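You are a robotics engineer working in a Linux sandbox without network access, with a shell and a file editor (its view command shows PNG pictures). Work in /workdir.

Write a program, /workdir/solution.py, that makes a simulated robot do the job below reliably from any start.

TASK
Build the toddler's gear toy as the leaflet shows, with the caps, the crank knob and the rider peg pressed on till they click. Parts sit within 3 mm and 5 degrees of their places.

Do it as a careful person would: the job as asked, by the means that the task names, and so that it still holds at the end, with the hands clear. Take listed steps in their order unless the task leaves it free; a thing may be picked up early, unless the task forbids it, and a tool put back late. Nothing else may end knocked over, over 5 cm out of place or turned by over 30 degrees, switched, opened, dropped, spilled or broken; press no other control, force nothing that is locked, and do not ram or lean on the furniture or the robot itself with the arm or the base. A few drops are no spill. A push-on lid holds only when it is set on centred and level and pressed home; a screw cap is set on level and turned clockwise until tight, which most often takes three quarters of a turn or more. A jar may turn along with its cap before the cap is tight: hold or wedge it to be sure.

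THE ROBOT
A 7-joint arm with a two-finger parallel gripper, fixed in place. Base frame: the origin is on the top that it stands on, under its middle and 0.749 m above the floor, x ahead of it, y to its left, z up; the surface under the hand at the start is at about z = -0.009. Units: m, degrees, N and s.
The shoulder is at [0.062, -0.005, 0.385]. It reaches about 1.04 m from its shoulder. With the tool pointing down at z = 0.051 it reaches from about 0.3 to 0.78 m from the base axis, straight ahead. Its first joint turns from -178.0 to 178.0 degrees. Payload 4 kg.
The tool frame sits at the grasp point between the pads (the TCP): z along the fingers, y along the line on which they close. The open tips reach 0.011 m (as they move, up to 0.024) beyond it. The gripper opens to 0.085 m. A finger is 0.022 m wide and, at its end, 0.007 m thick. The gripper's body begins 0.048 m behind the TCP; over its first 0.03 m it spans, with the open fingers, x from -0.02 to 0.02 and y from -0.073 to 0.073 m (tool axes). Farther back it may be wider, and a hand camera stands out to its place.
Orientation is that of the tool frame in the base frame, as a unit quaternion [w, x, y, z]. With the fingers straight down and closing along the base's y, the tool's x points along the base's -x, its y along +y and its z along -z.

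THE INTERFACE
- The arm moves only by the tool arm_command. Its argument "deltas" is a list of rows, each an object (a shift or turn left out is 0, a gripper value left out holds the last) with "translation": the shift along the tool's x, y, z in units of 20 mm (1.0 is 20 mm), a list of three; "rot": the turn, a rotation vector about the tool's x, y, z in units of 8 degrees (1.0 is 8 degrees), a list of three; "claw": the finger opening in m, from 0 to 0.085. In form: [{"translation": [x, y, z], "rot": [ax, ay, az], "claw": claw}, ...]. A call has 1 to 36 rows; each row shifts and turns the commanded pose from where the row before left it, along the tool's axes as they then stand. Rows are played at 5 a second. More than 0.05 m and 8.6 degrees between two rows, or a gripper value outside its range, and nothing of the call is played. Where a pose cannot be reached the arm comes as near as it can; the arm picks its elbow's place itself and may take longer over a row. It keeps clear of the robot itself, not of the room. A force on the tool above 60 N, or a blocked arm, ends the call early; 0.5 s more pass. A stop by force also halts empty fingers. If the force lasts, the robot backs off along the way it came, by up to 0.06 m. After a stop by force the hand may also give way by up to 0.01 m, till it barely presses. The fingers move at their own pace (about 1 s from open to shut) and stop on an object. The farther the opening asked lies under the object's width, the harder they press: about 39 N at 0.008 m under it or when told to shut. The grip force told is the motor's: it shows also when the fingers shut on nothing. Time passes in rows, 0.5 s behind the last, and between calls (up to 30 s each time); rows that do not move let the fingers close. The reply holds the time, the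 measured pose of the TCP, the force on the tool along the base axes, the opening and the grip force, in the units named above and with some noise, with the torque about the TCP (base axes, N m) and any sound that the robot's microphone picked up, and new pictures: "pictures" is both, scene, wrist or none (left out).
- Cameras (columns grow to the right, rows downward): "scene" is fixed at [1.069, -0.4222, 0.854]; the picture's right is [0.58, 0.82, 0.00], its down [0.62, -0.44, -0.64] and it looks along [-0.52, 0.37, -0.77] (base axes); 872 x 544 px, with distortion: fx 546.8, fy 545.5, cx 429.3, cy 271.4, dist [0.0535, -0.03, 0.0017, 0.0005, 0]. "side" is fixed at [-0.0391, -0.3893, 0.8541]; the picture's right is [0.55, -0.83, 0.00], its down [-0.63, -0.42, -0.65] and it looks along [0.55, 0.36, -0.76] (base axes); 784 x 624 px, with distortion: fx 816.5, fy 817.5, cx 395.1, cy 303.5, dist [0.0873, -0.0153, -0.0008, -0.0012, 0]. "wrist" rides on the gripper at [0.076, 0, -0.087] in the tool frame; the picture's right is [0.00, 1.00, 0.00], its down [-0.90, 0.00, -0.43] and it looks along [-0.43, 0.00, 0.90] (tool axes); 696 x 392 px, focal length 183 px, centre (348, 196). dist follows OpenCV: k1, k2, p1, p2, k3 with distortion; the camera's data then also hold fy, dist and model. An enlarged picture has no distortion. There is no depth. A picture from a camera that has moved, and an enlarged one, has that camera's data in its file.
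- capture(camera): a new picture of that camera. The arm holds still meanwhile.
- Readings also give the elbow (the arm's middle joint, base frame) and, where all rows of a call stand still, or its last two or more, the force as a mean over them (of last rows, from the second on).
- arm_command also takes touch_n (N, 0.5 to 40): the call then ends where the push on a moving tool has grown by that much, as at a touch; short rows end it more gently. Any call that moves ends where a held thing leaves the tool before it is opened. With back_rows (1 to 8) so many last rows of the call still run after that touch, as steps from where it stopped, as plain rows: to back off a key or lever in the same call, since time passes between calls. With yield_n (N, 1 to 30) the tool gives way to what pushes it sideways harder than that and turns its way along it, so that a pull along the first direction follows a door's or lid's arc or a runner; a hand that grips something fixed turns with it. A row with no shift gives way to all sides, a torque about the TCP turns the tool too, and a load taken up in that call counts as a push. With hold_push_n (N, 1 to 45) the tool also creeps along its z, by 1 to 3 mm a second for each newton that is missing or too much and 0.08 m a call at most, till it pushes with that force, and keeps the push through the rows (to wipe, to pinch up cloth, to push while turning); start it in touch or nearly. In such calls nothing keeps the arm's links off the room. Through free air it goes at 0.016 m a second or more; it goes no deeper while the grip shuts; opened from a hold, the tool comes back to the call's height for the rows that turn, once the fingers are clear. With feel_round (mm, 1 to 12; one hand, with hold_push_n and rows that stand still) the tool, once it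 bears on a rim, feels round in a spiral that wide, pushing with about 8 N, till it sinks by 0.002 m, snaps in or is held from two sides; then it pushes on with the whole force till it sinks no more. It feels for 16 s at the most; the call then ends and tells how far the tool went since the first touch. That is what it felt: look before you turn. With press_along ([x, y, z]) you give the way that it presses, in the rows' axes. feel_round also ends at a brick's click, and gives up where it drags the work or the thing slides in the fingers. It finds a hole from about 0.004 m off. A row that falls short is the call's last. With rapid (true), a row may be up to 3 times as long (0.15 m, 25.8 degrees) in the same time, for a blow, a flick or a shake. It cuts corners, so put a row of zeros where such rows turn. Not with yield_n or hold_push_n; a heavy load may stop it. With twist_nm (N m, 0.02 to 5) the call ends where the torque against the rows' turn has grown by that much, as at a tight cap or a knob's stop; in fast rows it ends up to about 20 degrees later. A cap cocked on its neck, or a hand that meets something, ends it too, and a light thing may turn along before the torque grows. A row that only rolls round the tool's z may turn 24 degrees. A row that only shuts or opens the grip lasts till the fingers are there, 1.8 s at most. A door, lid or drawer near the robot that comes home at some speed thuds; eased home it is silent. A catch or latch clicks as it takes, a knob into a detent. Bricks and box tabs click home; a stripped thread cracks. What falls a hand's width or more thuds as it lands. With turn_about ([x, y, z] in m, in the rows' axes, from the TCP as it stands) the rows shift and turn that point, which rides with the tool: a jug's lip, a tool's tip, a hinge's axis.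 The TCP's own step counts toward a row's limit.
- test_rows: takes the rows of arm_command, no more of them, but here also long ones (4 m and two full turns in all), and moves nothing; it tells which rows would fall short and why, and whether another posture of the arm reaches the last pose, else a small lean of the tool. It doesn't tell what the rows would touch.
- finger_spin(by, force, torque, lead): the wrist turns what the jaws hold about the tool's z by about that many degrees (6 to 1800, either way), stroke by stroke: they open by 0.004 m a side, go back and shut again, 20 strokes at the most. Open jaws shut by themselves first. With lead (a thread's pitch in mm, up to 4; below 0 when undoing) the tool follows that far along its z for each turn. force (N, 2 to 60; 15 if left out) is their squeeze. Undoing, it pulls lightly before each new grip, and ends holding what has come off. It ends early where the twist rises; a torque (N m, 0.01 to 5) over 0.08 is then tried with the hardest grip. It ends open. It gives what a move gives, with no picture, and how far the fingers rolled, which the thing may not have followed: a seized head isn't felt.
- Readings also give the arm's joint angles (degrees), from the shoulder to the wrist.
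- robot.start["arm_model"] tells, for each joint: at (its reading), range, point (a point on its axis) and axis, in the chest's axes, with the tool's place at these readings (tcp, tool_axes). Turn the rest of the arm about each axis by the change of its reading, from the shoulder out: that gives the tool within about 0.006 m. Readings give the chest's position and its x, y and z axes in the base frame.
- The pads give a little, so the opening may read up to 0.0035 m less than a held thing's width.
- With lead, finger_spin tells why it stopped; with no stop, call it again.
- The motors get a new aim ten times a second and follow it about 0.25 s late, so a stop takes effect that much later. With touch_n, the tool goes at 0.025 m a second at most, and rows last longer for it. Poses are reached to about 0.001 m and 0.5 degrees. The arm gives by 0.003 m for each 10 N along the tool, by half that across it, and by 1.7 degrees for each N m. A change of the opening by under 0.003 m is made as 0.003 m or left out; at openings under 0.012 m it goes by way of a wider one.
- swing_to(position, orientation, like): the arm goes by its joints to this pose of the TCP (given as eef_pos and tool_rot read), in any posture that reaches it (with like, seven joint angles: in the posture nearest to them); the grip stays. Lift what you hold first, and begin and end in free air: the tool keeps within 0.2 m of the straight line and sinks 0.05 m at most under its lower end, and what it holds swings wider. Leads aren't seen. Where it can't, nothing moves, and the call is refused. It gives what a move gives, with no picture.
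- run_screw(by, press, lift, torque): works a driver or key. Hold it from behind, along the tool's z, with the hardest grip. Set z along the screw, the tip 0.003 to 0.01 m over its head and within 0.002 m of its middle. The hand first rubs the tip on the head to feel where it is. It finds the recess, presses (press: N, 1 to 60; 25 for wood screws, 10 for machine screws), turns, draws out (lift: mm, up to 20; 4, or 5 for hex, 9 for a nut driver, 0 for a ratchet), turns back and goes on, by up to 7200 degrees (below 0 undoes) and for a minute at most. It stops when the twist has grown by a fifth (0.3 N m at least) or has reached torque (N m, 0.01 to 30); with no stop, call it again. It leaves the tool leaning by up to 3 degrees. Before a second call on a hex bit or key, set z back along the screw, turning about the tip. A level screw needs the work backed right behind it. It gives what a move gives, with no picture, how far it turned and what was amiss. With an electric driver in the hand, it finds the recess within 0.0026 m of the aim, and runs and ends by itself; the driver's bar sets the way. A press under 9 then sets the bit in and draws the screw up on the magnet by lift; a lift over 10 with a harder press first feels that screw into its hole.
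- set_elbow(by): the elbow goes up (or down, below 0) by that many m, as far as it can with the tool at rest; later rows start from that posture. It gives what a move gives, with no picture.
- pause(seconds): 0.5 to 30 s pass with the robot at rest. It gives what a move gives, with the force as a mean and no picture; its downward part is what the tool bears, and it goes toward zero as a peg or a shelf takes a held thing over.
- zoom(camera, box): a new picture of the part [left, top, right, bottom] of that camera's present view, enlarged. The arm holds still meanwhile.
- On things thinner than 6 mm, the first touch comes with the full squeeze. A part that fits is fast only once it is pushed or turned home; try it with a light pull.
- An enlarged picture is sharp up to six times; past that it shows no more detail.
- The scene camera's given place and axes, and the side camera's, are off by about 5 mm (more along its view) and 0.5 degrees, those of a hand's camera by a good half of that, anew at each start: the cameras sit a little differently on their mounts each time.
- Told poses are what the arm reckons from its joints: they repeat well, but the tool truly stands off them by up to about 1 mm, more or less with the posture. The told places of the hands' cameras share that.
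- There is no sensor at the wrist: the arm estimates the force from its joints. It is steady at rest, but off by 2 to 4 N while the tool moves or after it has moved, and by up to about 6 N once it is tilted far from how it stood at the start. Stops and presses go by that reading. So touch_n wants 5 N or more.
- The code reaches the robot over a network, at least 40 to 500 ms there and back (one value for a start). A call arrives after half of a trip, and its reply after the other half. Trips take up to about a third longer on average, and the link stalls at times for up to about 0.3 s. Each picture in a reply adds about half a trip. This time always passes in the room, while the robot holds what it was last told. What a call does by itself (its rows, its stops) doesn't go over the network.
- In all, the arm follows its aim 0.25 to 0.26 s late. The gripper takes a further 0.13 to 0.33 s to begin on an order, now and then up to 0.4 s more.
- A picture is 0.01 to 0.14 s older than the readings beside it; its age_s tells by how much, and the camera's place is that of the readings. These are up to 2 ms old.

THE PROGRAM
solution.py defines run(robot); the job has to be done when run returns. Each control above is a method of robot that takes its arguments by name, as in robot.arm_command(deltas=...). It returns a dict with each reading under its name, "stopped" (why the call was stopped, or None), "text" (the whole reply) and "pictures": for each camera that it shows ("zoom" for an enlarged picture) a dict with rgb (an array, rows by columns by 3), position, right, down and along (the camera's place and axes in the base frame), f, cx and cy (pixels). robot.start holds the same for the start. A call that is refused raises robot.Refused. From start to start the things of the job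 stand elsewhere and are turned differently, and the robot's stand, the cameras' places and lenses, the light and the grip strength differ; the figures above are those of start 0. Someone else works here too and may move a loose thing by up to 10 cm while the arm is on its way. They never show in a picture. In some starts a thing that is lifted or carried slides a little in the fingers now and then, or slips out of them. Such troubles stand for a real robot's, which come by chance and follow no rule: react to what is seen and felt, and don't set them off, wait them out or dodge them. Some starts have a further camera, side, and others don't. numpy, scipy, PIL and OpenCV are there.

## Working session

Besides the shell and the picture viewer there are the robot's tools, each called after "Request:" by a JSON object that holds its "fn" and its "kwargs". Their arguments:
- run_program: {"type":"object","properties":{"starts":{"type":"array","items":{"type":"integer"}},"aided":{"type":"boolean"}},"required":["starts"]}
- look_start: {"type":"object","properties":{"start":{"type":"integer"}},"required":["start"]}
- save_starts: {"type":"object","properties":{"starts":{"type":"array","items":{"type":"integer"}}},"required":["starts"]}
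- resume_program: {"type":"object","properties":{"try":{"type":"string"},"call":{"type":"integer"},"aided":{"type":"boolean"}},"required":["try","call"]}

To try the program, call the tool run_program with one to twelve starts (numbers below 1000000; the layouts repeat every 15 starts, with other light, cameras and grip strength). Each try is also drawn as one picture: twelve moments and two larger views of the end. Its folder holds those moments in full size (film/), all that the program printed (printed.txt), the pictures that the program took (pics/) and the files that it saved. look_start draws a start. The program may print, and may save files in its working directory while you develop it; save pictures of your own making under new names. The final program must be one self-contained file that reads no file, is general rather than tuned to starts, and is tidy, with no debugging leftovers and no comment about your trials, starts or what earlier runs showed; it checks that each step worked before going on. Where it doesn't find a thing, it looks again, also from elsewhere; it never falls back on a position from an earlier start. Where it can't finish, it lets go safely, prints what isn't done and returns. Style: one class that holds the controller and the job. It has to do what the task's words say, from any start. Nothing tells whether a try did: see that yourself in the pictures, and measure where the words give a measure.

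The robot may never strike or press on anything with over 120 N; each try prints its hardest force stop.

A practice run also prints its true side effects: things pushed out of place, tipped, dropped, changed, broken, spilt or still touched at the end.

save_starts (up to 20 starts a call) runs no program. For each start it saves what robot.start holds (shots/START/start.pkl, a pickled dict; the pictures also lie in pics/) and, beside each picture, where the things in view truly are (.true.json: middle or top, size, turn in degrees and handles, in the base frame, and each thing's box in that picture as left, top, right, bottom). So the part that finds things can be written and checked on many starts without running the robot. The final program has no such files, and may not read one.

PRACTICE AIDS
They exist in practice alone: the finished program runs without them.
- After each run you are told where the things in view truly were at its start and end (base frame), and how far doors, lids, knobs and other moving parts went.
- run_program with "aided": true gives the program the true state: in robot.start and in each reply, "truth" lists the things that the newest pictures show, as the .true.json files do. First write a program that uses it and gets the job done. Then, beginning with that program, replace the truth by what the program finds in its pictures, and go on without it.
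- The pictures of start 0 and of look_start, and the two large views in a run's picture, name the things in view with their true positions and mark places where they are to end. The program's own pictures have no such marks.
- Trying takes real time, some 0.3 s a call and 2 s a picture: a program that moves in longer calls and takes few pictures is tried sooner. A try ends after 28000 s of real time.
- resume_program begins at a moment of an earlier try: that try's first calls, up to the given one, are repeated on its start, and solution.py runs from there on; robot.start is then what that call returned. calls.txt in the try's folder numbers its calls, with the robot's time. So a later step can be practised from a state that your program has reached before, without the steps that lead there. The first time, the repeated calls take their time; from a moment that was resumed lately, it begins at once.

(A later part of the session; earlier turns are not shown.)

```bash
cd /workdir/dev; ls; wc -l p*.py dbg.py; cat p1_head.py
```

```text
base0.py
board.npy
c1.py
dbg.py
e1.py
e2.py
ed.py
fitcap.py
g1.py
g2.py
g3.py
g4.py
geo.py
lg
mk.sh
mont.py
off.py
p1_head.py
p2_vision.py
p3_arm.py
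p4_job.py
t_off.py
x1.py
x2.py
x3.py
  277 p1_head.py
  380 p2_vision.py
  206 p3_arm.py
  549 p4_job.py
   70 dbg.py
 1482 total
"""Builds the gear toy in the leaflet's order: six gears, six caps, the crank knob and the rider.

Lengths are in millimetres and angles in degrees, except in the robot's own calls. A pose is a
4 x 4 matrix. A part's frame lies in the middle of its foot with z along its axis; the board's
frame lies in its middle, level with the coloured washers that the gears rest on.
"""
import re
from types import SimpleNamespace as Record

import cv2
import numpy as np
from numpy.linalg import inv, norm
from scipy.spatial.transform import Rotation


class GearToyJob:
    """Finds the parts, plans and drives the arm, and checks each step.

    A step that goes wrong raises RuntimeError; the job then clears the hand and looks again.
    """

    X, Y, Z = range(3)

    # The toy. Gears are listed along the train, each with its teeth and its peg on the board.
    TEETH = {"red": 16, "yellow": 8, "blue": 12, "green": 9, "orange": 10, "purple": 14}
    PEGS = {"red": (-96.72, -12.97), "yellow": (-51.78, 44.56), "blue": (-5.05, 5.35),
            "green": (25.0, -51.16), "orange": (80.16, -33.24), "purple": (102.72, 36.19)}
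    PIN_RADIUS = {"red": 31.0, "purple": 27.0}
    PIN_BEARING = {"red": 0.0, "purple": 255.1}
    STEPS = ([(colour, colour) for colour in TEETH] + [("cap", colour) for colour in TEETH]
             + [("knob", "red"), ("rider", "purple")])
    BOARD_HALF = (157.5, 91.0)
    BOARD_HEIGHT = 21.5
    PEG_HEIGHT = 35.0
    GEAR_FACE = 12.0
    HUB_TOP = 25.0
    PIN_TOP = 22.0
    CAP_SEAT = 26.0
    # Round things as (radius, height) outlines, and the (radius, low, high) bands they are held by.
    PROFILES = {
        "cap": [(0, 0), (4, 0), (11.5, 0), (11.5, 13), (9, 16.5), (0, 17.5)],
        "knob": [(0, 0), (9, 0), (9, 30), (12, 36), (12, 46), (7, 52), (0, 53)],
        "rider": [(0, 0), (9, 0), (9, 28), (12.5, 33), (12.5, 42), (7, 50), (5, 58), (0, 59)],
        "hub": [(0, 12), (14, 12), (14, 24), (13, 25), (0, 25)],
        "washer": [(0, -1), (16, -1), (16, 0), (0, 0)],
        "peg": [(0, 0), (6, 0), (6, 24), (4, 26), (4, 34), (3, 35), (0, 35)]}
    BANDS = {"cap": (11.5, 0, 13), "knob": (12, 36, 46), "rider": (12.5, 33, 42), "hub": (14, 12, 24)}
    LEAFLET = np.array([(x, y, z) for x in (-210, 210) for y, z in ((-96, 0), (44, 265), (96, 0))], float)

    # Colours as (hue, half its range, least saturation), once the table has its usual tint.
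    COLOURS = {"red": (358, 13, 0.38), "yellow": (48, 11, 0.46), "blue": (213, 25, 0.3),
               "green": (125, 40, 0.28), "orange": (23, 11, 0.6), "purple": (282, 24, 0.22),
               "rider": (330, 18, 0.15)}
    TABLE_TINT = np.array([0.413, 0.337, 0.25])

    # The robot: its plinth and pole as (middle, half sizes, round), and the hand camera's lens.
    PLINTH = [((0, 44, 84), (121, 175, 16), False), ((0, 0, 30), (112, 112, 40), True),
              ((0, 0, 0), (121, 121, 10), True), ((-52, 168, 700), (36, 36, 600), True)]
    PAD_HALF = 11.0
    PICK_HOVER = 50.0
    SEAT_HOVER = 46.0
    RELEASE = 8.0
    GIVE = 0.4
    ATTEMPTS = 8
    MOST_SLANT = (25, 50)

    def __init__(self, robot):
        self.robot = robot
        model = robot.start["arm_model"]
        points = 1000 * (np.array(model["point"] + [model["tcp"]]) + robot.start["chest position"])
        self.shoulder = np.array([*points[0, :2], points[1, 2]])
        self.links = norm(np.diff(points[1::2], axis=0), axis=1)
        self.limits = np.array(model["range"])
        self.tool = self.joints = self.opening = self.force = None
        self.sounds = []
        self.take_readings(robot.start)

        self.lenses = robot.start["pictures"]
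        self.fixed_cameras = [name for name in self.lenses if name != "wrist"]
        self.camera_in_hand = inv(self.tool) @ self.camera_pose(self.lenses["wrist"])
        self.mounts = {name: np.eye(4) for name in self.lenses}
        self.gains = {}
        self.variety = 0.0
        self.random = np.random.default_rng(0)

        self.table = -5.0
        self.board = self.leaflet = self.held = self.lost_at = None
        self.loose = []
        self.ruled_out = []
        self.fitted = {}
        self.done = []
        self.table_points = []

    # ---------------------------------------------------------------- geometry

    @staticmethod
    def shift(x=0.0, y=0.0, z=0.0):
        """Translations; arrays give a stack of them."""
        offset = np.stack(np.broadcast_arrays(x, y, z), -1)
        pose = np.tile(np.eye(4), offset.shape[:-1] + (1, 1))
        pose[..., :3, 3] = offset
        return pose

    @staticmethod
    def turn(axis, degrees):
        """Rotations about a coordinate axis; an array gives a stack of them."""
        angle = np.radians(degrees)
        i, j = (axis + 1) % 3, (axis + 2) % 3
        pose = np.tile(np.eye(4), np.shape(angle) + (1, 1))
        pose[..., i, i] = pose[..., j, j] = np.cos(angle)
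        pose[..., j, i], pose[..., i, j] = np.sin(angle), -np.sin(angle)
        return pose

    @classmethod
    def nudge(cls, change):
        """Poses from rows of three shifts and a rotation vector."""
        pose = cls.shift(*change[..., :3].T)
        pose[..., :3, :3] = Rotation.from_rotvec(change[..., 3:], degrees=True).as_matrix()
        return pose

    @classmethod
    def downward(cls, yaw, tilt):
        """The tool pointing down, its camera side facing yaw and raised by tilt."""
        return cls.turn(cls.Z, yaw) @ cls.turn(cls.Y, -tilt) @ cls.turn(cls.X, 180)

    @staticmethod
    def moved(pose, points):
        return np.asarray(points, float) @ np.swapaxes(pose[..., :3, :3], -1, -2) + pose[..., None, :3, 3]

    @staticmethod
    def yaw_of(pose):
        return np.degrees(np.arctan2(pose[1, 0], pose[0, 0]))

    @staticmethod
    def lean_of(pose):
        """The angle between a pose's z axis and the vertical."""
        return np.degrees(np.arccos(np.clip(pose[..., 2, 2], -1, 1)))

    @staticmethod
    def wrapped(angle, period=360.0):
        return (angle + period / 2) % period - period / 2

    @staticmethod
    def grid(*axes):
        """All combinations of the axes' values, one row for each axis."""
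        return np.array([values.ravel() for values in np.meshgrid(*axes, indexing="ij")], float)

    @staticmethod
    def circle(radius, height, count=48, middle=(0, 0)):
        """Edge samples round a level circle; each row is a point and the edge's direction there."""
        angle = np.arange(count) * 2 * np.pi / count
        cos, sin, zero = np.cos(angle), np.sin(angle), np.zeros(count)
        return np.c_[middle[0] + radius * cos, middle[1] + radius * sin, zero + height, -sin, cos, zero]

    @staticmethod
    def line(start, end, count):
        """Edge samples along a straight line."""
        span = np.subtract(end, start)
        along = (np.arange(count)[:, None] + 0.5) / count
        return np.c_[start + along * span, np.tile(span / norm(span), (count, 1))]

    # ---------------------------------------------------------------- the parts' shapes

    def band(self, name):
        return self.BANDS["hub" if name in self.TEETH else name]

    def extent(self, name):
        """A part's largest radius and its height."""
        if name in self.TEETH:
            return 3 * self.TEETH[name] + 5, self.HUB_TOP
        return tuple(np.max(self.PROFILES[name], axis=0))

    def reach_of(self, name):
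        """The radius of a ball round a part's middle that holds it."""
        radius, height = self.extent(name)
        return np.hypot(radius, height / 2)

    def middle(self, name, pose):
        height = self.extent(name)[1] if name != "board" else 0.0
        return pose[:3, 3] + pose[:3, 2] * height / 2

    def gear_outline(self, name):
        """The corners of a gear's face, tooth by tooth."""
        teeth = self.TEETH[name]
        pitch = 3 * teeth
        flank = [(np.sqrt((pitch - 7.2) ** 2 - 16), 4.0), (pitch, 3.75), (pitch + 4.85, 1.5)]
        tooth = [(x, -y, self.GEAR_FACE) for x, y in flank] + [(x, y, self.GEAR_FACE) for x, y in flank[::-1]]
        return self.moved(self.turn(self.Z, np.arange(teeth) * 360 / teeth), tooth).reshape(-1, 3)

    def lying(self, name, yaw):
        """A round part on its side with its foot toward yaw and its middle over the origin."""
        radius, low, _ = self.band(name)
        foot = max(r for r, z in self.PROFILES[name] if z == 0)
        slope = np.degrees(np.arctan2(radius - foot, low))
        return self.turn(self.Z, yaw) @ self.shift(self.extent(name)[1] / 2, 0, foot) @ self.turn(self.Y, slope - 90)

    def rests(self, name):
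        """The ways in which a part can rest on a level top, each as a stack of poses."""
        if name in self.TEETH:
            return [self.turn(self.Z, np.arange(8) * 45 / self.TEETH[name])]
        ways = [np.eye(4)[None], self.lying(name, np.arange(0, 360, 10))]
        if name == "cap":
            ways.append((self.shift(z=17) @ self.turn(self.X, 180))[None])
        return ways

    def in_sight(self, edges, eye, profile, middle=(0, 0)):
        """Those edge samples that a round thing doesn't hide from the eye."""
        rays = eye - edges[:, :3]
        rays /= norm(rays, axis=1, keepdims=True)
        points = edges[:, None, :3] + rays[:, None] * np.arange(1.5, 50, 2.5)[:, None]
        radii, heights = np.array(self.PROFILES[profile], float).T
        solid = np.interp(points[..., 2], heights, radii, 0, 0) - 0.15
        return edges[(norm(points[..., :2] - middle, axis=2) >= solid).all(1)]

    def round_edges(self, name, eye):
        """The outline of a round part as seen from the eye, and the cap's sharp rims."""
        profile = np.array(self.PROFILES[name], float)
        distance, bearing = np.hypot(*eye[:2]), np.arctan2(eye[1], eye[0])
        outward = self.circle(1, 0)[:, :2] @ eye[:2]
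        edges, facing = [], []
        for (r0, z0), (r1, z1) in zip(profile, profile[1:]):
            facing.append((z1 - z0) * (outward - r0) - (r1 - r0) * (eye[2] - z0) > 0)
            grazing = (r0 + (r1 - r0) * (eye[2] - z0) / max(z1 - z0, 1e-6)) / max(distance, 1e-6)
            if abs(grazing) < 1:
                for angle in bearing + np.arccos(grazing) * np.array([1, -1]):
                    way = np.array([np.cos(angle), np.sin(angle)])
                    edges.append(self.line([*r0 * way, z0], [*r1 * way, z1], int((z1 - z0) / 1.5) + 1))
        for (radius, height), below, above in zip(profile[1:], facing, facing[1:]):
            sharp = name == "cap" and height != self.BANDS["cap"][2]
            edges.append(self.circle(radius, height)[below | above if sharp else below ^ above])
        return self.in_sight(np.vstack(edges), eye, name)

    def gear_edges(self, name, eye):
        corners = self.gear_outline(name)
        edges = [self.line(a, b, 2) for a, b in zip(corners, np.roll(corners, -1, 0))]
        edges = self.in_sight(np.vstack(edges + [self.circle(13, self.HUB_TOP, 24)]), eye, "hub")
        if name in self.PIN_RADIUS:
            edges = np.vstack([edges, self.circle(3, self.PIN_TOP, 12, (self.PIN_RADIUS[name], 0))])
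        return edges if (name, name) in self.fitted else np.vstack([edges, self.circle(6.5, self.HUB_TOP, 12)])

    def board_edges(self, eye):
        """The rims of the bare washers and pegs, and the teeth of the gears that are on."""
        edges = []
        for colour, peg in self.PEGS.items():
            if ("cap", colour) not in self.fitted:
                edges.append(self.circle(3, self.PEG_HEIGHT, 16, peg))
            gear = self.fitted.get((colour, colour))
            if gear is None:
                edges.append(self.in_sight(self.circle(15.95, 0, 48, peg), eye, "peg", peg))
            else:
                own = self.gear_edges(colour, self.moved(inv(gear), [eye])[0])[::2]
                edges.append(np.c_[self.moved(gear, own[:, :3]), own[:, 3:] @ gear[:3, :3].T])
        return np.vstack(edges)

    def edges(self, name, pose, view):
        """A thing's edge samples, in its own frame, that show in a view."""
        eye = (inv(pose) @ view.pose)[:3, 3]
        if name == "board":
            edges = self.board_edges(eye)
        else:
            edges = self.gear_edges(name, eye) if name in self.TEETH else self.round_edges(name, eye)
        return edges[self.shows(view, self.moved(pose, edges[:, :3]))]

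    def solids(self, name, pose, margin):
        """A part as an obstacle: cylinders, each as (pose, half sizes, round)."""
        radius, low, high = self.band(name)
        if name in self.TEETH:
            pieces = [(0, self.extent(name)[0], 0, low), (0, radius, low, self.HUB_TOP)]
            if name in self.PIN_RADIUS:
                pieces.append((self.PIN_RADIUS[name], 5, low, self.PIN_TOP))
        elif name == "cap":
            pieces = [(0, radius, 0, self.extent(name)[1])]
        else:
            pieces = [(0, 9, 0, self.extent(name)[1]), (0, radius, low - 3, high + 3)]
        return [(pose @ self.shift(x, 0, (z0 + z1) / 2), np.array([r, r, (z1 - z0) / 2]) + margin, True)
                for x, r, z0, z1 in pieces]
```

```bash
cd /workdir/dev; cat p3_arm.py; cat dbg.py; cat mk.sh lg ed.py
```

```text
    # ---------------------------------------------------------------- the arm's shape and postures

    @staticmethod
    def tip_reach(opening):
        """How far the fingertips reach beyond the tool's origin."""
        return np.sqrt(57 ** 2 - (opening / 2 - 6) ** 2) - 33

    def forward(self, joints):
        """The elbow's and the wrist's places and the tool's pose for each row of joint angles."""
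        pose, ends = self.shift(*self.shoulder), []
        for k, sign in enumerate((1, -1, -1)):
            pose = (pose @ self.turn(self.Z, sign * joints[:, 2 * k]) @ self.turn(self.Y, joints[:, 2 * k + 1])
                    @ self.shift(z=self.links[k]))
            ends.append(pose[:, :3, 3])
        return ends[0], ends[1], pose @ self.turn(self.Z, 180 - joints[:, 6])

    def postures(self, tools):
        """Ten postures for each tool pose, and their costs; the cost is infinite where there is none."""
        upper, fore, hand = self.links
        wrist = (tools[:, :3, 3] - hand * tools[:, :3, 2] - self.shoulder).T[..., None]
        swivel, flipped = self.grid((0, 35, -35, 70, -70), (0, 1))
        elbow = np.arccos(np.clip(((wrist ** 2).sum(0) - upper ** 2 - fore ** 2) / (2 * upper * fore), -1, 1))
        ahead, aside = (fore * np.sin(elbow) * way(np.radians(-swivel)) for way in (np.cos, np.sin))
        out = np.sqrt(np.maximum(wrist[0] ** 2 + wrist[1] ** 2 - aside ** 2, 0))
        joints = np.zeros((len(tools), len(swivel), 7))
        joints[..., 0] = np.degrees(np.arctan2(wrist[1], wrist[0]) - np.arctan2(aside, out))
        joints[..., 1] = np.degrees(np.arctan2(out, wrist[2]) - np.arctan2(ahead, upper + fore * np.cos(elbow)))
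        joints[..., 2], joints[..., 3] = swivel, np.degrees(elbow)
        straight = self.forward(joints.reshape(-1, 7))[2].reshape(len(tools), -1, 4, 4)
        rest = np.swapaxes(straight[..., :3, :3], -1, -2) @ tools[:, None, :3, :3]
        roll = self.wrapped(np.degrees(np.arctan2(rest[..., 1, 2], rest[..., 0, 2])), 180) + 180 * flipped
        rest = self.turn(self.Z, -roll)[..., :3, :3] @ rest
        joints[..., 4] = self.wrapped(-roll)
        joints[..., 5] = -np.degrees(np.arctan2(rest[..., 0, 2], rest[..., 2, 2]))
        joints[..., 6] = -np.degrees(np.arctan2(rest[..., 1, 0], rest[..., 1, 1]))
        room = np.minimum(joints - self.limits[:, 0], self.limits[:, 1] - joints) - (8, 5, 8, 2, 12, 5, 12)
        costs = abs(swivel) / 35 + np.maximum(1 - room / 8, 0).sum(-1) + np.maximum(4 - joints[..., 3] / 10, 0)
        return joints, np.where((room > 0).all(-1) & (joints[..., 3] > 14) & (out > 100), costs, np.inf)

    def stroke_postures(self, low, high):
        """The best posture at each end of straight strokes between tool poses, and its cost."""
        (below, low_cost), (above, high_cost) = self.postures(low), self.postures(high)
        change = abs(above - below).max(-1)
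        costs = np.where(change < 40, np.maximum(low_cost, high_cost) + change / 30, np.inf)
        costs += (change > 0) * np.maximum(1 - np.minimum(abs(below), abs(above))[..., 5] / 10, 0)
        costs += norm(above - self.joints, axis=-1) / 500 + self.variety * self.random.random(costs.shape)
        best = np.arange(len(low)), costs.argmin(1)
        return below[best], above[best], costs[best]

    def hand_balls(self, opening):
        """Balls, as rows of middle and radius in the tool's frame, that cover the hand."""
        inner, tip = opening / 2, self.tip_reach(opening)
        knuckle, joint = np.array([60, -64 - opening * 0.27]), np.array([inner + 25, tip - 51])
        finger = [*self.grid((-11, -4, 4, 11), (inner, inner + 7), tip - np.array([0, 7, 15, 26]), [0]).T,
                  *self.grid((-4, 4), [inner + 9], [tip - 14], [6]).T,
                  *self.grid((-5, 5), [inner + 9], (tip - 28, tip - 42), [9]).T,
                  *[(x, *place, 12) for x in (-7, 7) for place in (knuckle, joint, (knuckle + joint) / 2)],
                  (0, 20, -68, 26), (-44, 8, -96, 22), (52, 26, -150, 28)]
        body = [(81, 0, -98, 23), (55, 0, -115, 18), (-44, 0, -115, 24), (0, 0, -115, 44)]
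        return np.vstack([finger, np.multiply(finger, (1, -1, 1, 1)), body,
                          [(0, 0, z, 50) for z in (-160, -200, -240, -280)]])

    def part_balls(self, name):
        """Balls that cover a part, in its own frame."""
        radius, height = self.extent(name)
        if name in self.TEETH:
            rings = np.vstack([self.circle(radius - 5, 6, 16), self.circle(radius / 2, 6, 8), self.circle(0, 6, 1)])
            return np.c_[rings[:, :3], np.full(len(rings), 7)]
        return np.array([(0, 0, z, radius) for z in np.linspace(9, height - 9, 4)])

    def carried_balls(self):
        balls = self.hand_balls(self.opening)
        if self.held is None:
            return balls
        return np.vstack([balls, self.placed(self.held.pose, self.part_balls(self.held.name))])

    def arm_balls(self, joints):
        elbow, wrist, _ = self.forward(joints)
        points = ([self.shoulder + (elbow - self.shoulder) * share for share in np.linspace(0.15, 0.88, 6)]
                  + [elbow + (wrist - elbow) * share for share in np.linspace(0, 1, 7)])
        return np.concatenate([np.stack(points, 1), np.full((len(joints), len(points), 1), 62)], -1)

    def placed(self, poses, balls):
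        points = self.moved(poses, balls[:, :3])
        return np.concatenate([points, np.broadcast_to(balls[:, 3:], points.shape[:-1] + (1,))], -1)

    def obstacles(self, without=None):
        """All that the arm has to keep off, but for the table, as (pose, half sizes, round)."""
        solids = [(self.shift(*middle), np.add(half, 3), is_round) for middle, half, is_round in self.PLINTH]
        solids += [(self.camera_pose(self.lenses[name]), np.full(3, 40), False) for name in self.fixed_cameras]
        if self.leaflet is not None:
            foot, top = self.LEAFLET[:2, 1:]
            slant = self.turn(self.X, np.degrees(np.arctan2(*(top - foot)[::-1])))
            solids += [(self.leaflet @ self.shift(0, *(foot + top) / 2) @ slant, np.array([222, 158, 9]), False),
                       (self.leaflet @ self.shift(0, 60, 125), np.array([222, 50, 125]), False),
                       (self.leaflet @ self.shift(0, 390, 0), np.array([1500, 300, 1500]), False)]
        if self.board is not None:
            solids.append((self.board @ self.shift(z=-11), np.array([*self.BOARD_HALF, 10]) + 1.5, False))
            solids += [(self.board @ self.shift(*peg, 17.5), np.array([7, 7, 18.5]), True) for peg in self.PEGS.values()]
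        for (name, _), pose in self.fitted.items():
            solids += self.solids(name, self.board @ pose, 0.5)
        for part in self.loose:
            if part is not without and (part.views or not self.on_board(part.pose[:3, 3])):
                solids += self.solids(part.name, part.pose, 3)
        return solids

    @staticmethod
    def clearance(balls, solids):
        """For each set of balls, its distance from the solids, up to 60 mm."""
        flat = balls.reshape(-1, 4)
        least = np.full(len(flat), 60.0)
        for pose, half, is_round in solids:
            offsets = flat[:, :3] - pose[:3, 3]
            near = np.einsum("ij,ij->i", offsets, offsets) < (norm(half) + flat[:, 3] + 60) ** 2
            local = abs(offsets[near] @ pose[:3, :3])
            beyond = np.c_[np.hypot(local[:, 0], local[:, 1]), local[:, 2]] - half[1:] if is_round else local - half
            distance = norm(np.maximum(beyond, 0), axis=1) + np.minimum(beyond.max(1), 0)
            least[near] = np.minimum(least[near], distance - flat[near, 3])
        return least.reshape(balls.shape[:-1]).min(-1)

    def room_for(self, joints, tools, balls, solids):
        """The distances of arm and hand from the solids, and from the table, in each posture."""
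        hand = self.placed(tools, balls)
        column = (self.shift(*self.shoulder[:2], 270), np.array([55, 55, 175]), True)
        room = np.minimum(self.clearance(hand, solids + [column]), self.clearance(self.arm_balls(joints), solids))
        return room, (hand[..., 2] - hand[..., 3]).min(-1) - self.table

    # ---------------------------------------------------------------- moving

    def take_readings(self, reply):
        self.tool = self.shift(*1000 * np.array(reply["eef_pos"]))
        self.tool[:3, :3] = Rotation.from_quat(np.roll(reply["tool_rot"], -1)).as_matrix()
        self.joints = np.array(reply["joint angles"], float)
        self.opening = 1000 * reply["opening"]
        self.force = np.array(reply.get("mean force", reply["wrist_force"]))
        self.sounds += re.findall("[a-z]+", str(reply.get("heard", "")))

    def command(self, control, **arguments):
        """Calls one of the robot's moving controls, and checks that what is held is still there."""
        try:
            reply = getattr(self.robot, control)(**arguments)
        except self.robot.Refused as refusal:
            raise RuntimeError(f"a move was refused: {refusal}") from refusal
        self.take_readings(reply)
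        if self.held is not None and self.opening < 2 * self.band(self.held.name)[0] - 7.5:
            name, self.held, self.lost_at = self.held.name, None, np.r_[self.tool[:2, 3], self.table]
            raise RuntimeError(f"the {self.label(name)} slipped out of the fingers")
        return reply

    def glide(self, goal, step=10.0, settle=2, **options):
        """Moves the tool straight to a pose, in rows of the given length, then stands for settle rows."""
        way = inv(self.tool) @ goal
        turning = Rotation.from_matrix(way[:3, :3]).as_rotvec(degrees=True)
        count = int(np.clip(np.ceil(max(norm(way[:3, 3]) / step, norm(turning) / 5)), 1, 36 - settle))
        rows = [{"translation": (Rotation.from_rotvec(-turning * k / count, degrees=True).apply(way[:3, 3])
                                 / count / 20).tolist(), "rot": (turning / count / 8).tolist()} for k in range(count)]
        return self.command("arm_command", deltas=rows + [{}] * settle, **options)

    def grip(self, opening):
        self.command("arm_command", deltas=[{"claw": float(opening) / 1000}, {}, {}])

    def route(self, goal):
        """Postures by which the arm and what it holds get to a posture without touching anything."""
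        balls, solids = self.carried_balls(), self.obstacles()

        def room(joints):
            return np.minimum(*self.room_for(joints, self.forward(joints)[2], balls, solids))

        ends = np.array([self.joints, goal])
        end_room, end_places = room(ends), self.forward(ends)[2][:, :3, 3]

        def is_clear(start, end):
            joints = np.linspace(start, end, int((abs(end - start) / (2, 2, 3, 2, 5, 4, 8)).max()) + 2)
            gone = norm(self.forward(joints)[2][:, None, :3, 3] - end_places, axis=2)
            return (room(joints) >= np.minimum((end_room - 3 + gone / 8).min(1), 25)).all()

        raised = np.array([0, -1, 0, 0, 0, 0.7, 0])
        tries = [[]] + [vias for lift in (5, 10, 16, 24, 35, 50) for vias in
                        ([ends.mean(0) + lift * raised], [ends[0] + lift * raised], [goal + lift * raised],
                         list(ends + lift * raised))]
        tries += [list(ends + size * (raised + self.random.normal(size=(2, 7)) * 0.7)) for size in np.linspace(5, 45, 200)]
        for vias in tries:
            path = [self.joints, *(np.clip(via, self.limits[:, 0] + 6, self.limits[:, 1] - 6) for via in vias), goal]
            if all(is_clear(start, end) for start, end in zip(path, path[1:])):
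                return path
        raise RuntimeError("there is no free way for the arm")

    def stops_on(self, path):
        """Postures along a path, close enough to swing between, and one wherever the wrist passes straight."""
        for start, end in zip(path, path[1:]):
            corners = [start, end]
            if start[5] * end[5] < 0 and abs(end[5]) > 5 and self.held is not None:
                corners.insert(1, start + (end - start) * (abs(start[5]) + 3) / abs(end[5] - start[5]))
            for near, far in zip(corners, corners[1:]):
                yield from np.linspace(near, far, int((abs(far - near) / (50, 50, 50, 50, 70, 60, 400)).max()) + 2)[1:]

    def travel(self, tool, joints):
        """Swings the arm to a tool pose in the given posture."""
        stops = np.array(list(self.stops_on(self.route(joints))))
        for pose, like in zip([*self.forward(stops)[2][:-1], tool], stops):
            reply = self.command("swing_to", position=(pose[:3, 3] / 1000).tolist(), like=like.tolist(),
                                 orientation=np.roll(Rotation.from_matrix(pose[:3, :3]).as_quat(), 1).tolist())
            if reply["stopped"]:
                raise RuntimeError(f"the arm was stopped on its way: {reply['stopped']}")
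        self.command("pause", seconds=0.5)



import time as _time, sys as _sys, pickle as _pickle, traceback as _tb
np.set_printoptions(precision=2, suppress=True, linewidth=200)
_STD = ('time','eef_pos','tool_rot','wrist_force','moment','opening','grip_force','joint angles','elbow','chest position','chest axes','truth','mean force')
class Debug(GearToyJob):
    ATTEMPTS = 5
    def __init__(s, robot, state=None):
        s.f = open('log.txt', 'w'); s.n = 0; s.t = 0; s.depth = 0; s.calls = 0; s.count = 0
        if state is None:
            _pickle.dump(robot.start, open('start.pkl', 'wb')); super().__init__(robot)
        else:
            import os; now = robot.start
            robot.start = _pickle.load(open(os.path.dirname(state) + '/start.pkl', 'rb')); _pickle.dump(robot.start, open('start.pkl', 'wb'))
            super().__init__(robot); s.__dict__.update(_pickle.load(open(state, 'rb')))
            s.calls = int(state.split('state')[-1][:-4]); s.take_readings(robot.pause(seconds=0.5))
    def log(s, *a):
        print(f'[{s.calls} {s.t:.0f}]', *a, file=s.f); s.f.flush()
    def ps(s, p):
        return f'{p[:3,3]} yaw {s.yaw_of(p):.1f} lean {s.lean_of(p):.1f}'
    def view_of(s, picture, camera):
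        s.calls += 1
        return super().view_of(picture, camera)
    def take_readings(s, r):
        super().take_readings(r); s.t = r['time']; s.calls += r is not s.robot.start
        extra = [l for l in r['text'].split('\n') if l.split(':')[0] not in _STD and l and not l.startswith('joints allow') and r is not s.robot.start]
        who = [f.name for f in _tb.extract_stack()[:-1] if f.name not in ('command', 'carry')][-3:]
        s.log('   ', '/'.join(who), s.tool[:3,3], f'sl {180-s.lean_of(s.tool):.0f} F', s.force, f'o {s.opening:.1f} g {r["grip_force"]}', s.joints.round().astype(int) if 'travel' in who else '', (r.get('stopped') or '')[:60], [e for e in extra if not e.startswith('stopped')] or '')
    def draw(s, name, pose, v, tag):
        im = v.rgb.copy(); im[v.free == 0] = im[v.free == 0] * .8 + (0, 0, 40); im = np.ascontiguousarray(im.clip(0, 255).astype(np.uint8))
        try:
            for p in s.project(v, s.moved(pose, s.edges(name, pose, v)[:, :3])): cv2.circle(im, tuple(int(x) for x in np.round(p * 16)), 14, (0, 255, 255), -1, cv2.LINE_AA, 4)
        except Exception as e: pass
        cv2.putText(im, tag, (60, 14), 0, .5, (255, 255, 0)); s.n += 1
        cv2.imwrite(f'o{s.n:03d}.jpg', im[..., ::-1], [1, 85])
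    def refine(s, name, pose, views, spread, *a, **k):
        p, sup = super().refine(name, pose, views, spread, *a, **k)
        s.count += 1
        return (p, sup) if s.depth else s.report(name, pose, views, p, sup)
    def locate(s, name, pose, view, *a):
        s.depth = 1; s.count = 0
        p, sup = super().locate(name, pose, view, *a); s.depth = 0
        return s.report(name, pose, [view], p, sup, 'WIDE' * (s.count > 1))
    def report(s, name, pose, views, p, sup, note=''):
        who = '/'.join([f.name for f in _tb.extract_stack()[:-2] if f.name[0] != '<'][-2:])
        quiet = 'measure_board' in who and name != 'board'
        if not quiet: s.draw(name, p, views[-1], f'{who} {name} {sup:.2f}')
        if not quiet or sup: s.log(f'  o{s.n:03d}', who, name, f'sup {sup:.2f}', s.ps(p), 'd', p[:3,3] - pose[:3,3], Rotation.from_matrix(p[:3,:3] @ pose[:3,:3].T).as_rotvec(degrees=True), note)
        return p, sup
    def notice(s, views):
        t = _time.time(); super().notice(views)
        s.log('notice', [v.camera for v in views], f'{_time.time()-t:.1f}s', '; '.join(f'{p.name} {p.pose[0,3]:.0f},{p.pose[1,3]:.0f} {p.overlap:.2f}' for p in sorted(s.loose, key=lambda p: p.name)))
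    def choose(s, part, *a):
        t = _time.time(); g, rest = super().choose(part, *a)
        s.log('choose', part.name, s.ps(part.pose), 'tool', s.ps(g.tool), f'cost {g.cost:.1f}', 'direct' if rest is None else f'stage lean {s.lean_of(rest):.0f}', f'{_time.time()-t:.1f}s')
        return g, rest
    def do_step(s, name, colour):
        s.log('=====', name, colour)
        _pickle.dump({k: v for k, v in s.__dict__.items() if k in ('mounts', 'gains', 'table', 'board', 'leaflet', 'held', 'fitted', 'done', 'table_points')} | {'loose': [Record(name=p.name, pose=p.pose, overlap=p.overlap, views=[], guesses=p.guesses) for p in s.loose]}, open(f'state{s.calls}.pkl', 'wb'))
        try: return super().do_step(name, colour)
        except RuntimeError as e:
            s.log('!!!!!', e); print(s.calls, end=' '); raise
    def get_ready(s):
        super().get_ready(); s.log('ready', s.ps(s.board), 'mount', s.mounts['wrist'][:3,3], 'leaflet', s.ps(s.leaflet))


def run(robot):
    job = Debug(robot)
    job.build()
    print('END', len(job.fitted), 'of 14, t', job.t, 'calls', job.calls)
#!/bin/bash
cd /workdir/dev; cat p1_head.py p2_vision.py p3_arm.py p4_job.py "$@" > ../solution.py; python3 -m py_compile ../solution.py && wc -l ../solution.py
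#!/bin/bash
awk -v a=$2 -v b=$3 '{n=substr($1,2)+0; if(n>=a&&n<=b)print}' /workdir/runs/$1/log.txt | grep -v -E "measure_board (red|yellow|blue|green|orange|purple)" | sed -E 's/ +/ /g; s/\[ /[/g; s/ \]/]/g' | cut -c1-${4:-190}
import re
class F:
    def __init__(s,n): s.n='/workdir/dev/'+n; s.s=open(s.n).read()
    def __enter__(s): return s
    def __exit__(s,*a):
        if a[0] is None: open(s.n,'w').write(s.s)
    def rep(s,a,b):
        assert s.s.count(a)==1,(s.s.count(a),a); s.s=s.s.replace(a,b)
    def fn(s,name,text):
        m=re.search(r'(    @\w+\n)?    def '+name+r'\(.*?\n(?=\n(    def |    @|    # ---|\ndef )|\n*\Z)',s.s,re.S); assert m,name
        s.s=s.s[:m.start()]+(text.lstrip('\n') if text else '')+s.s[m.end()+(not text):]
```

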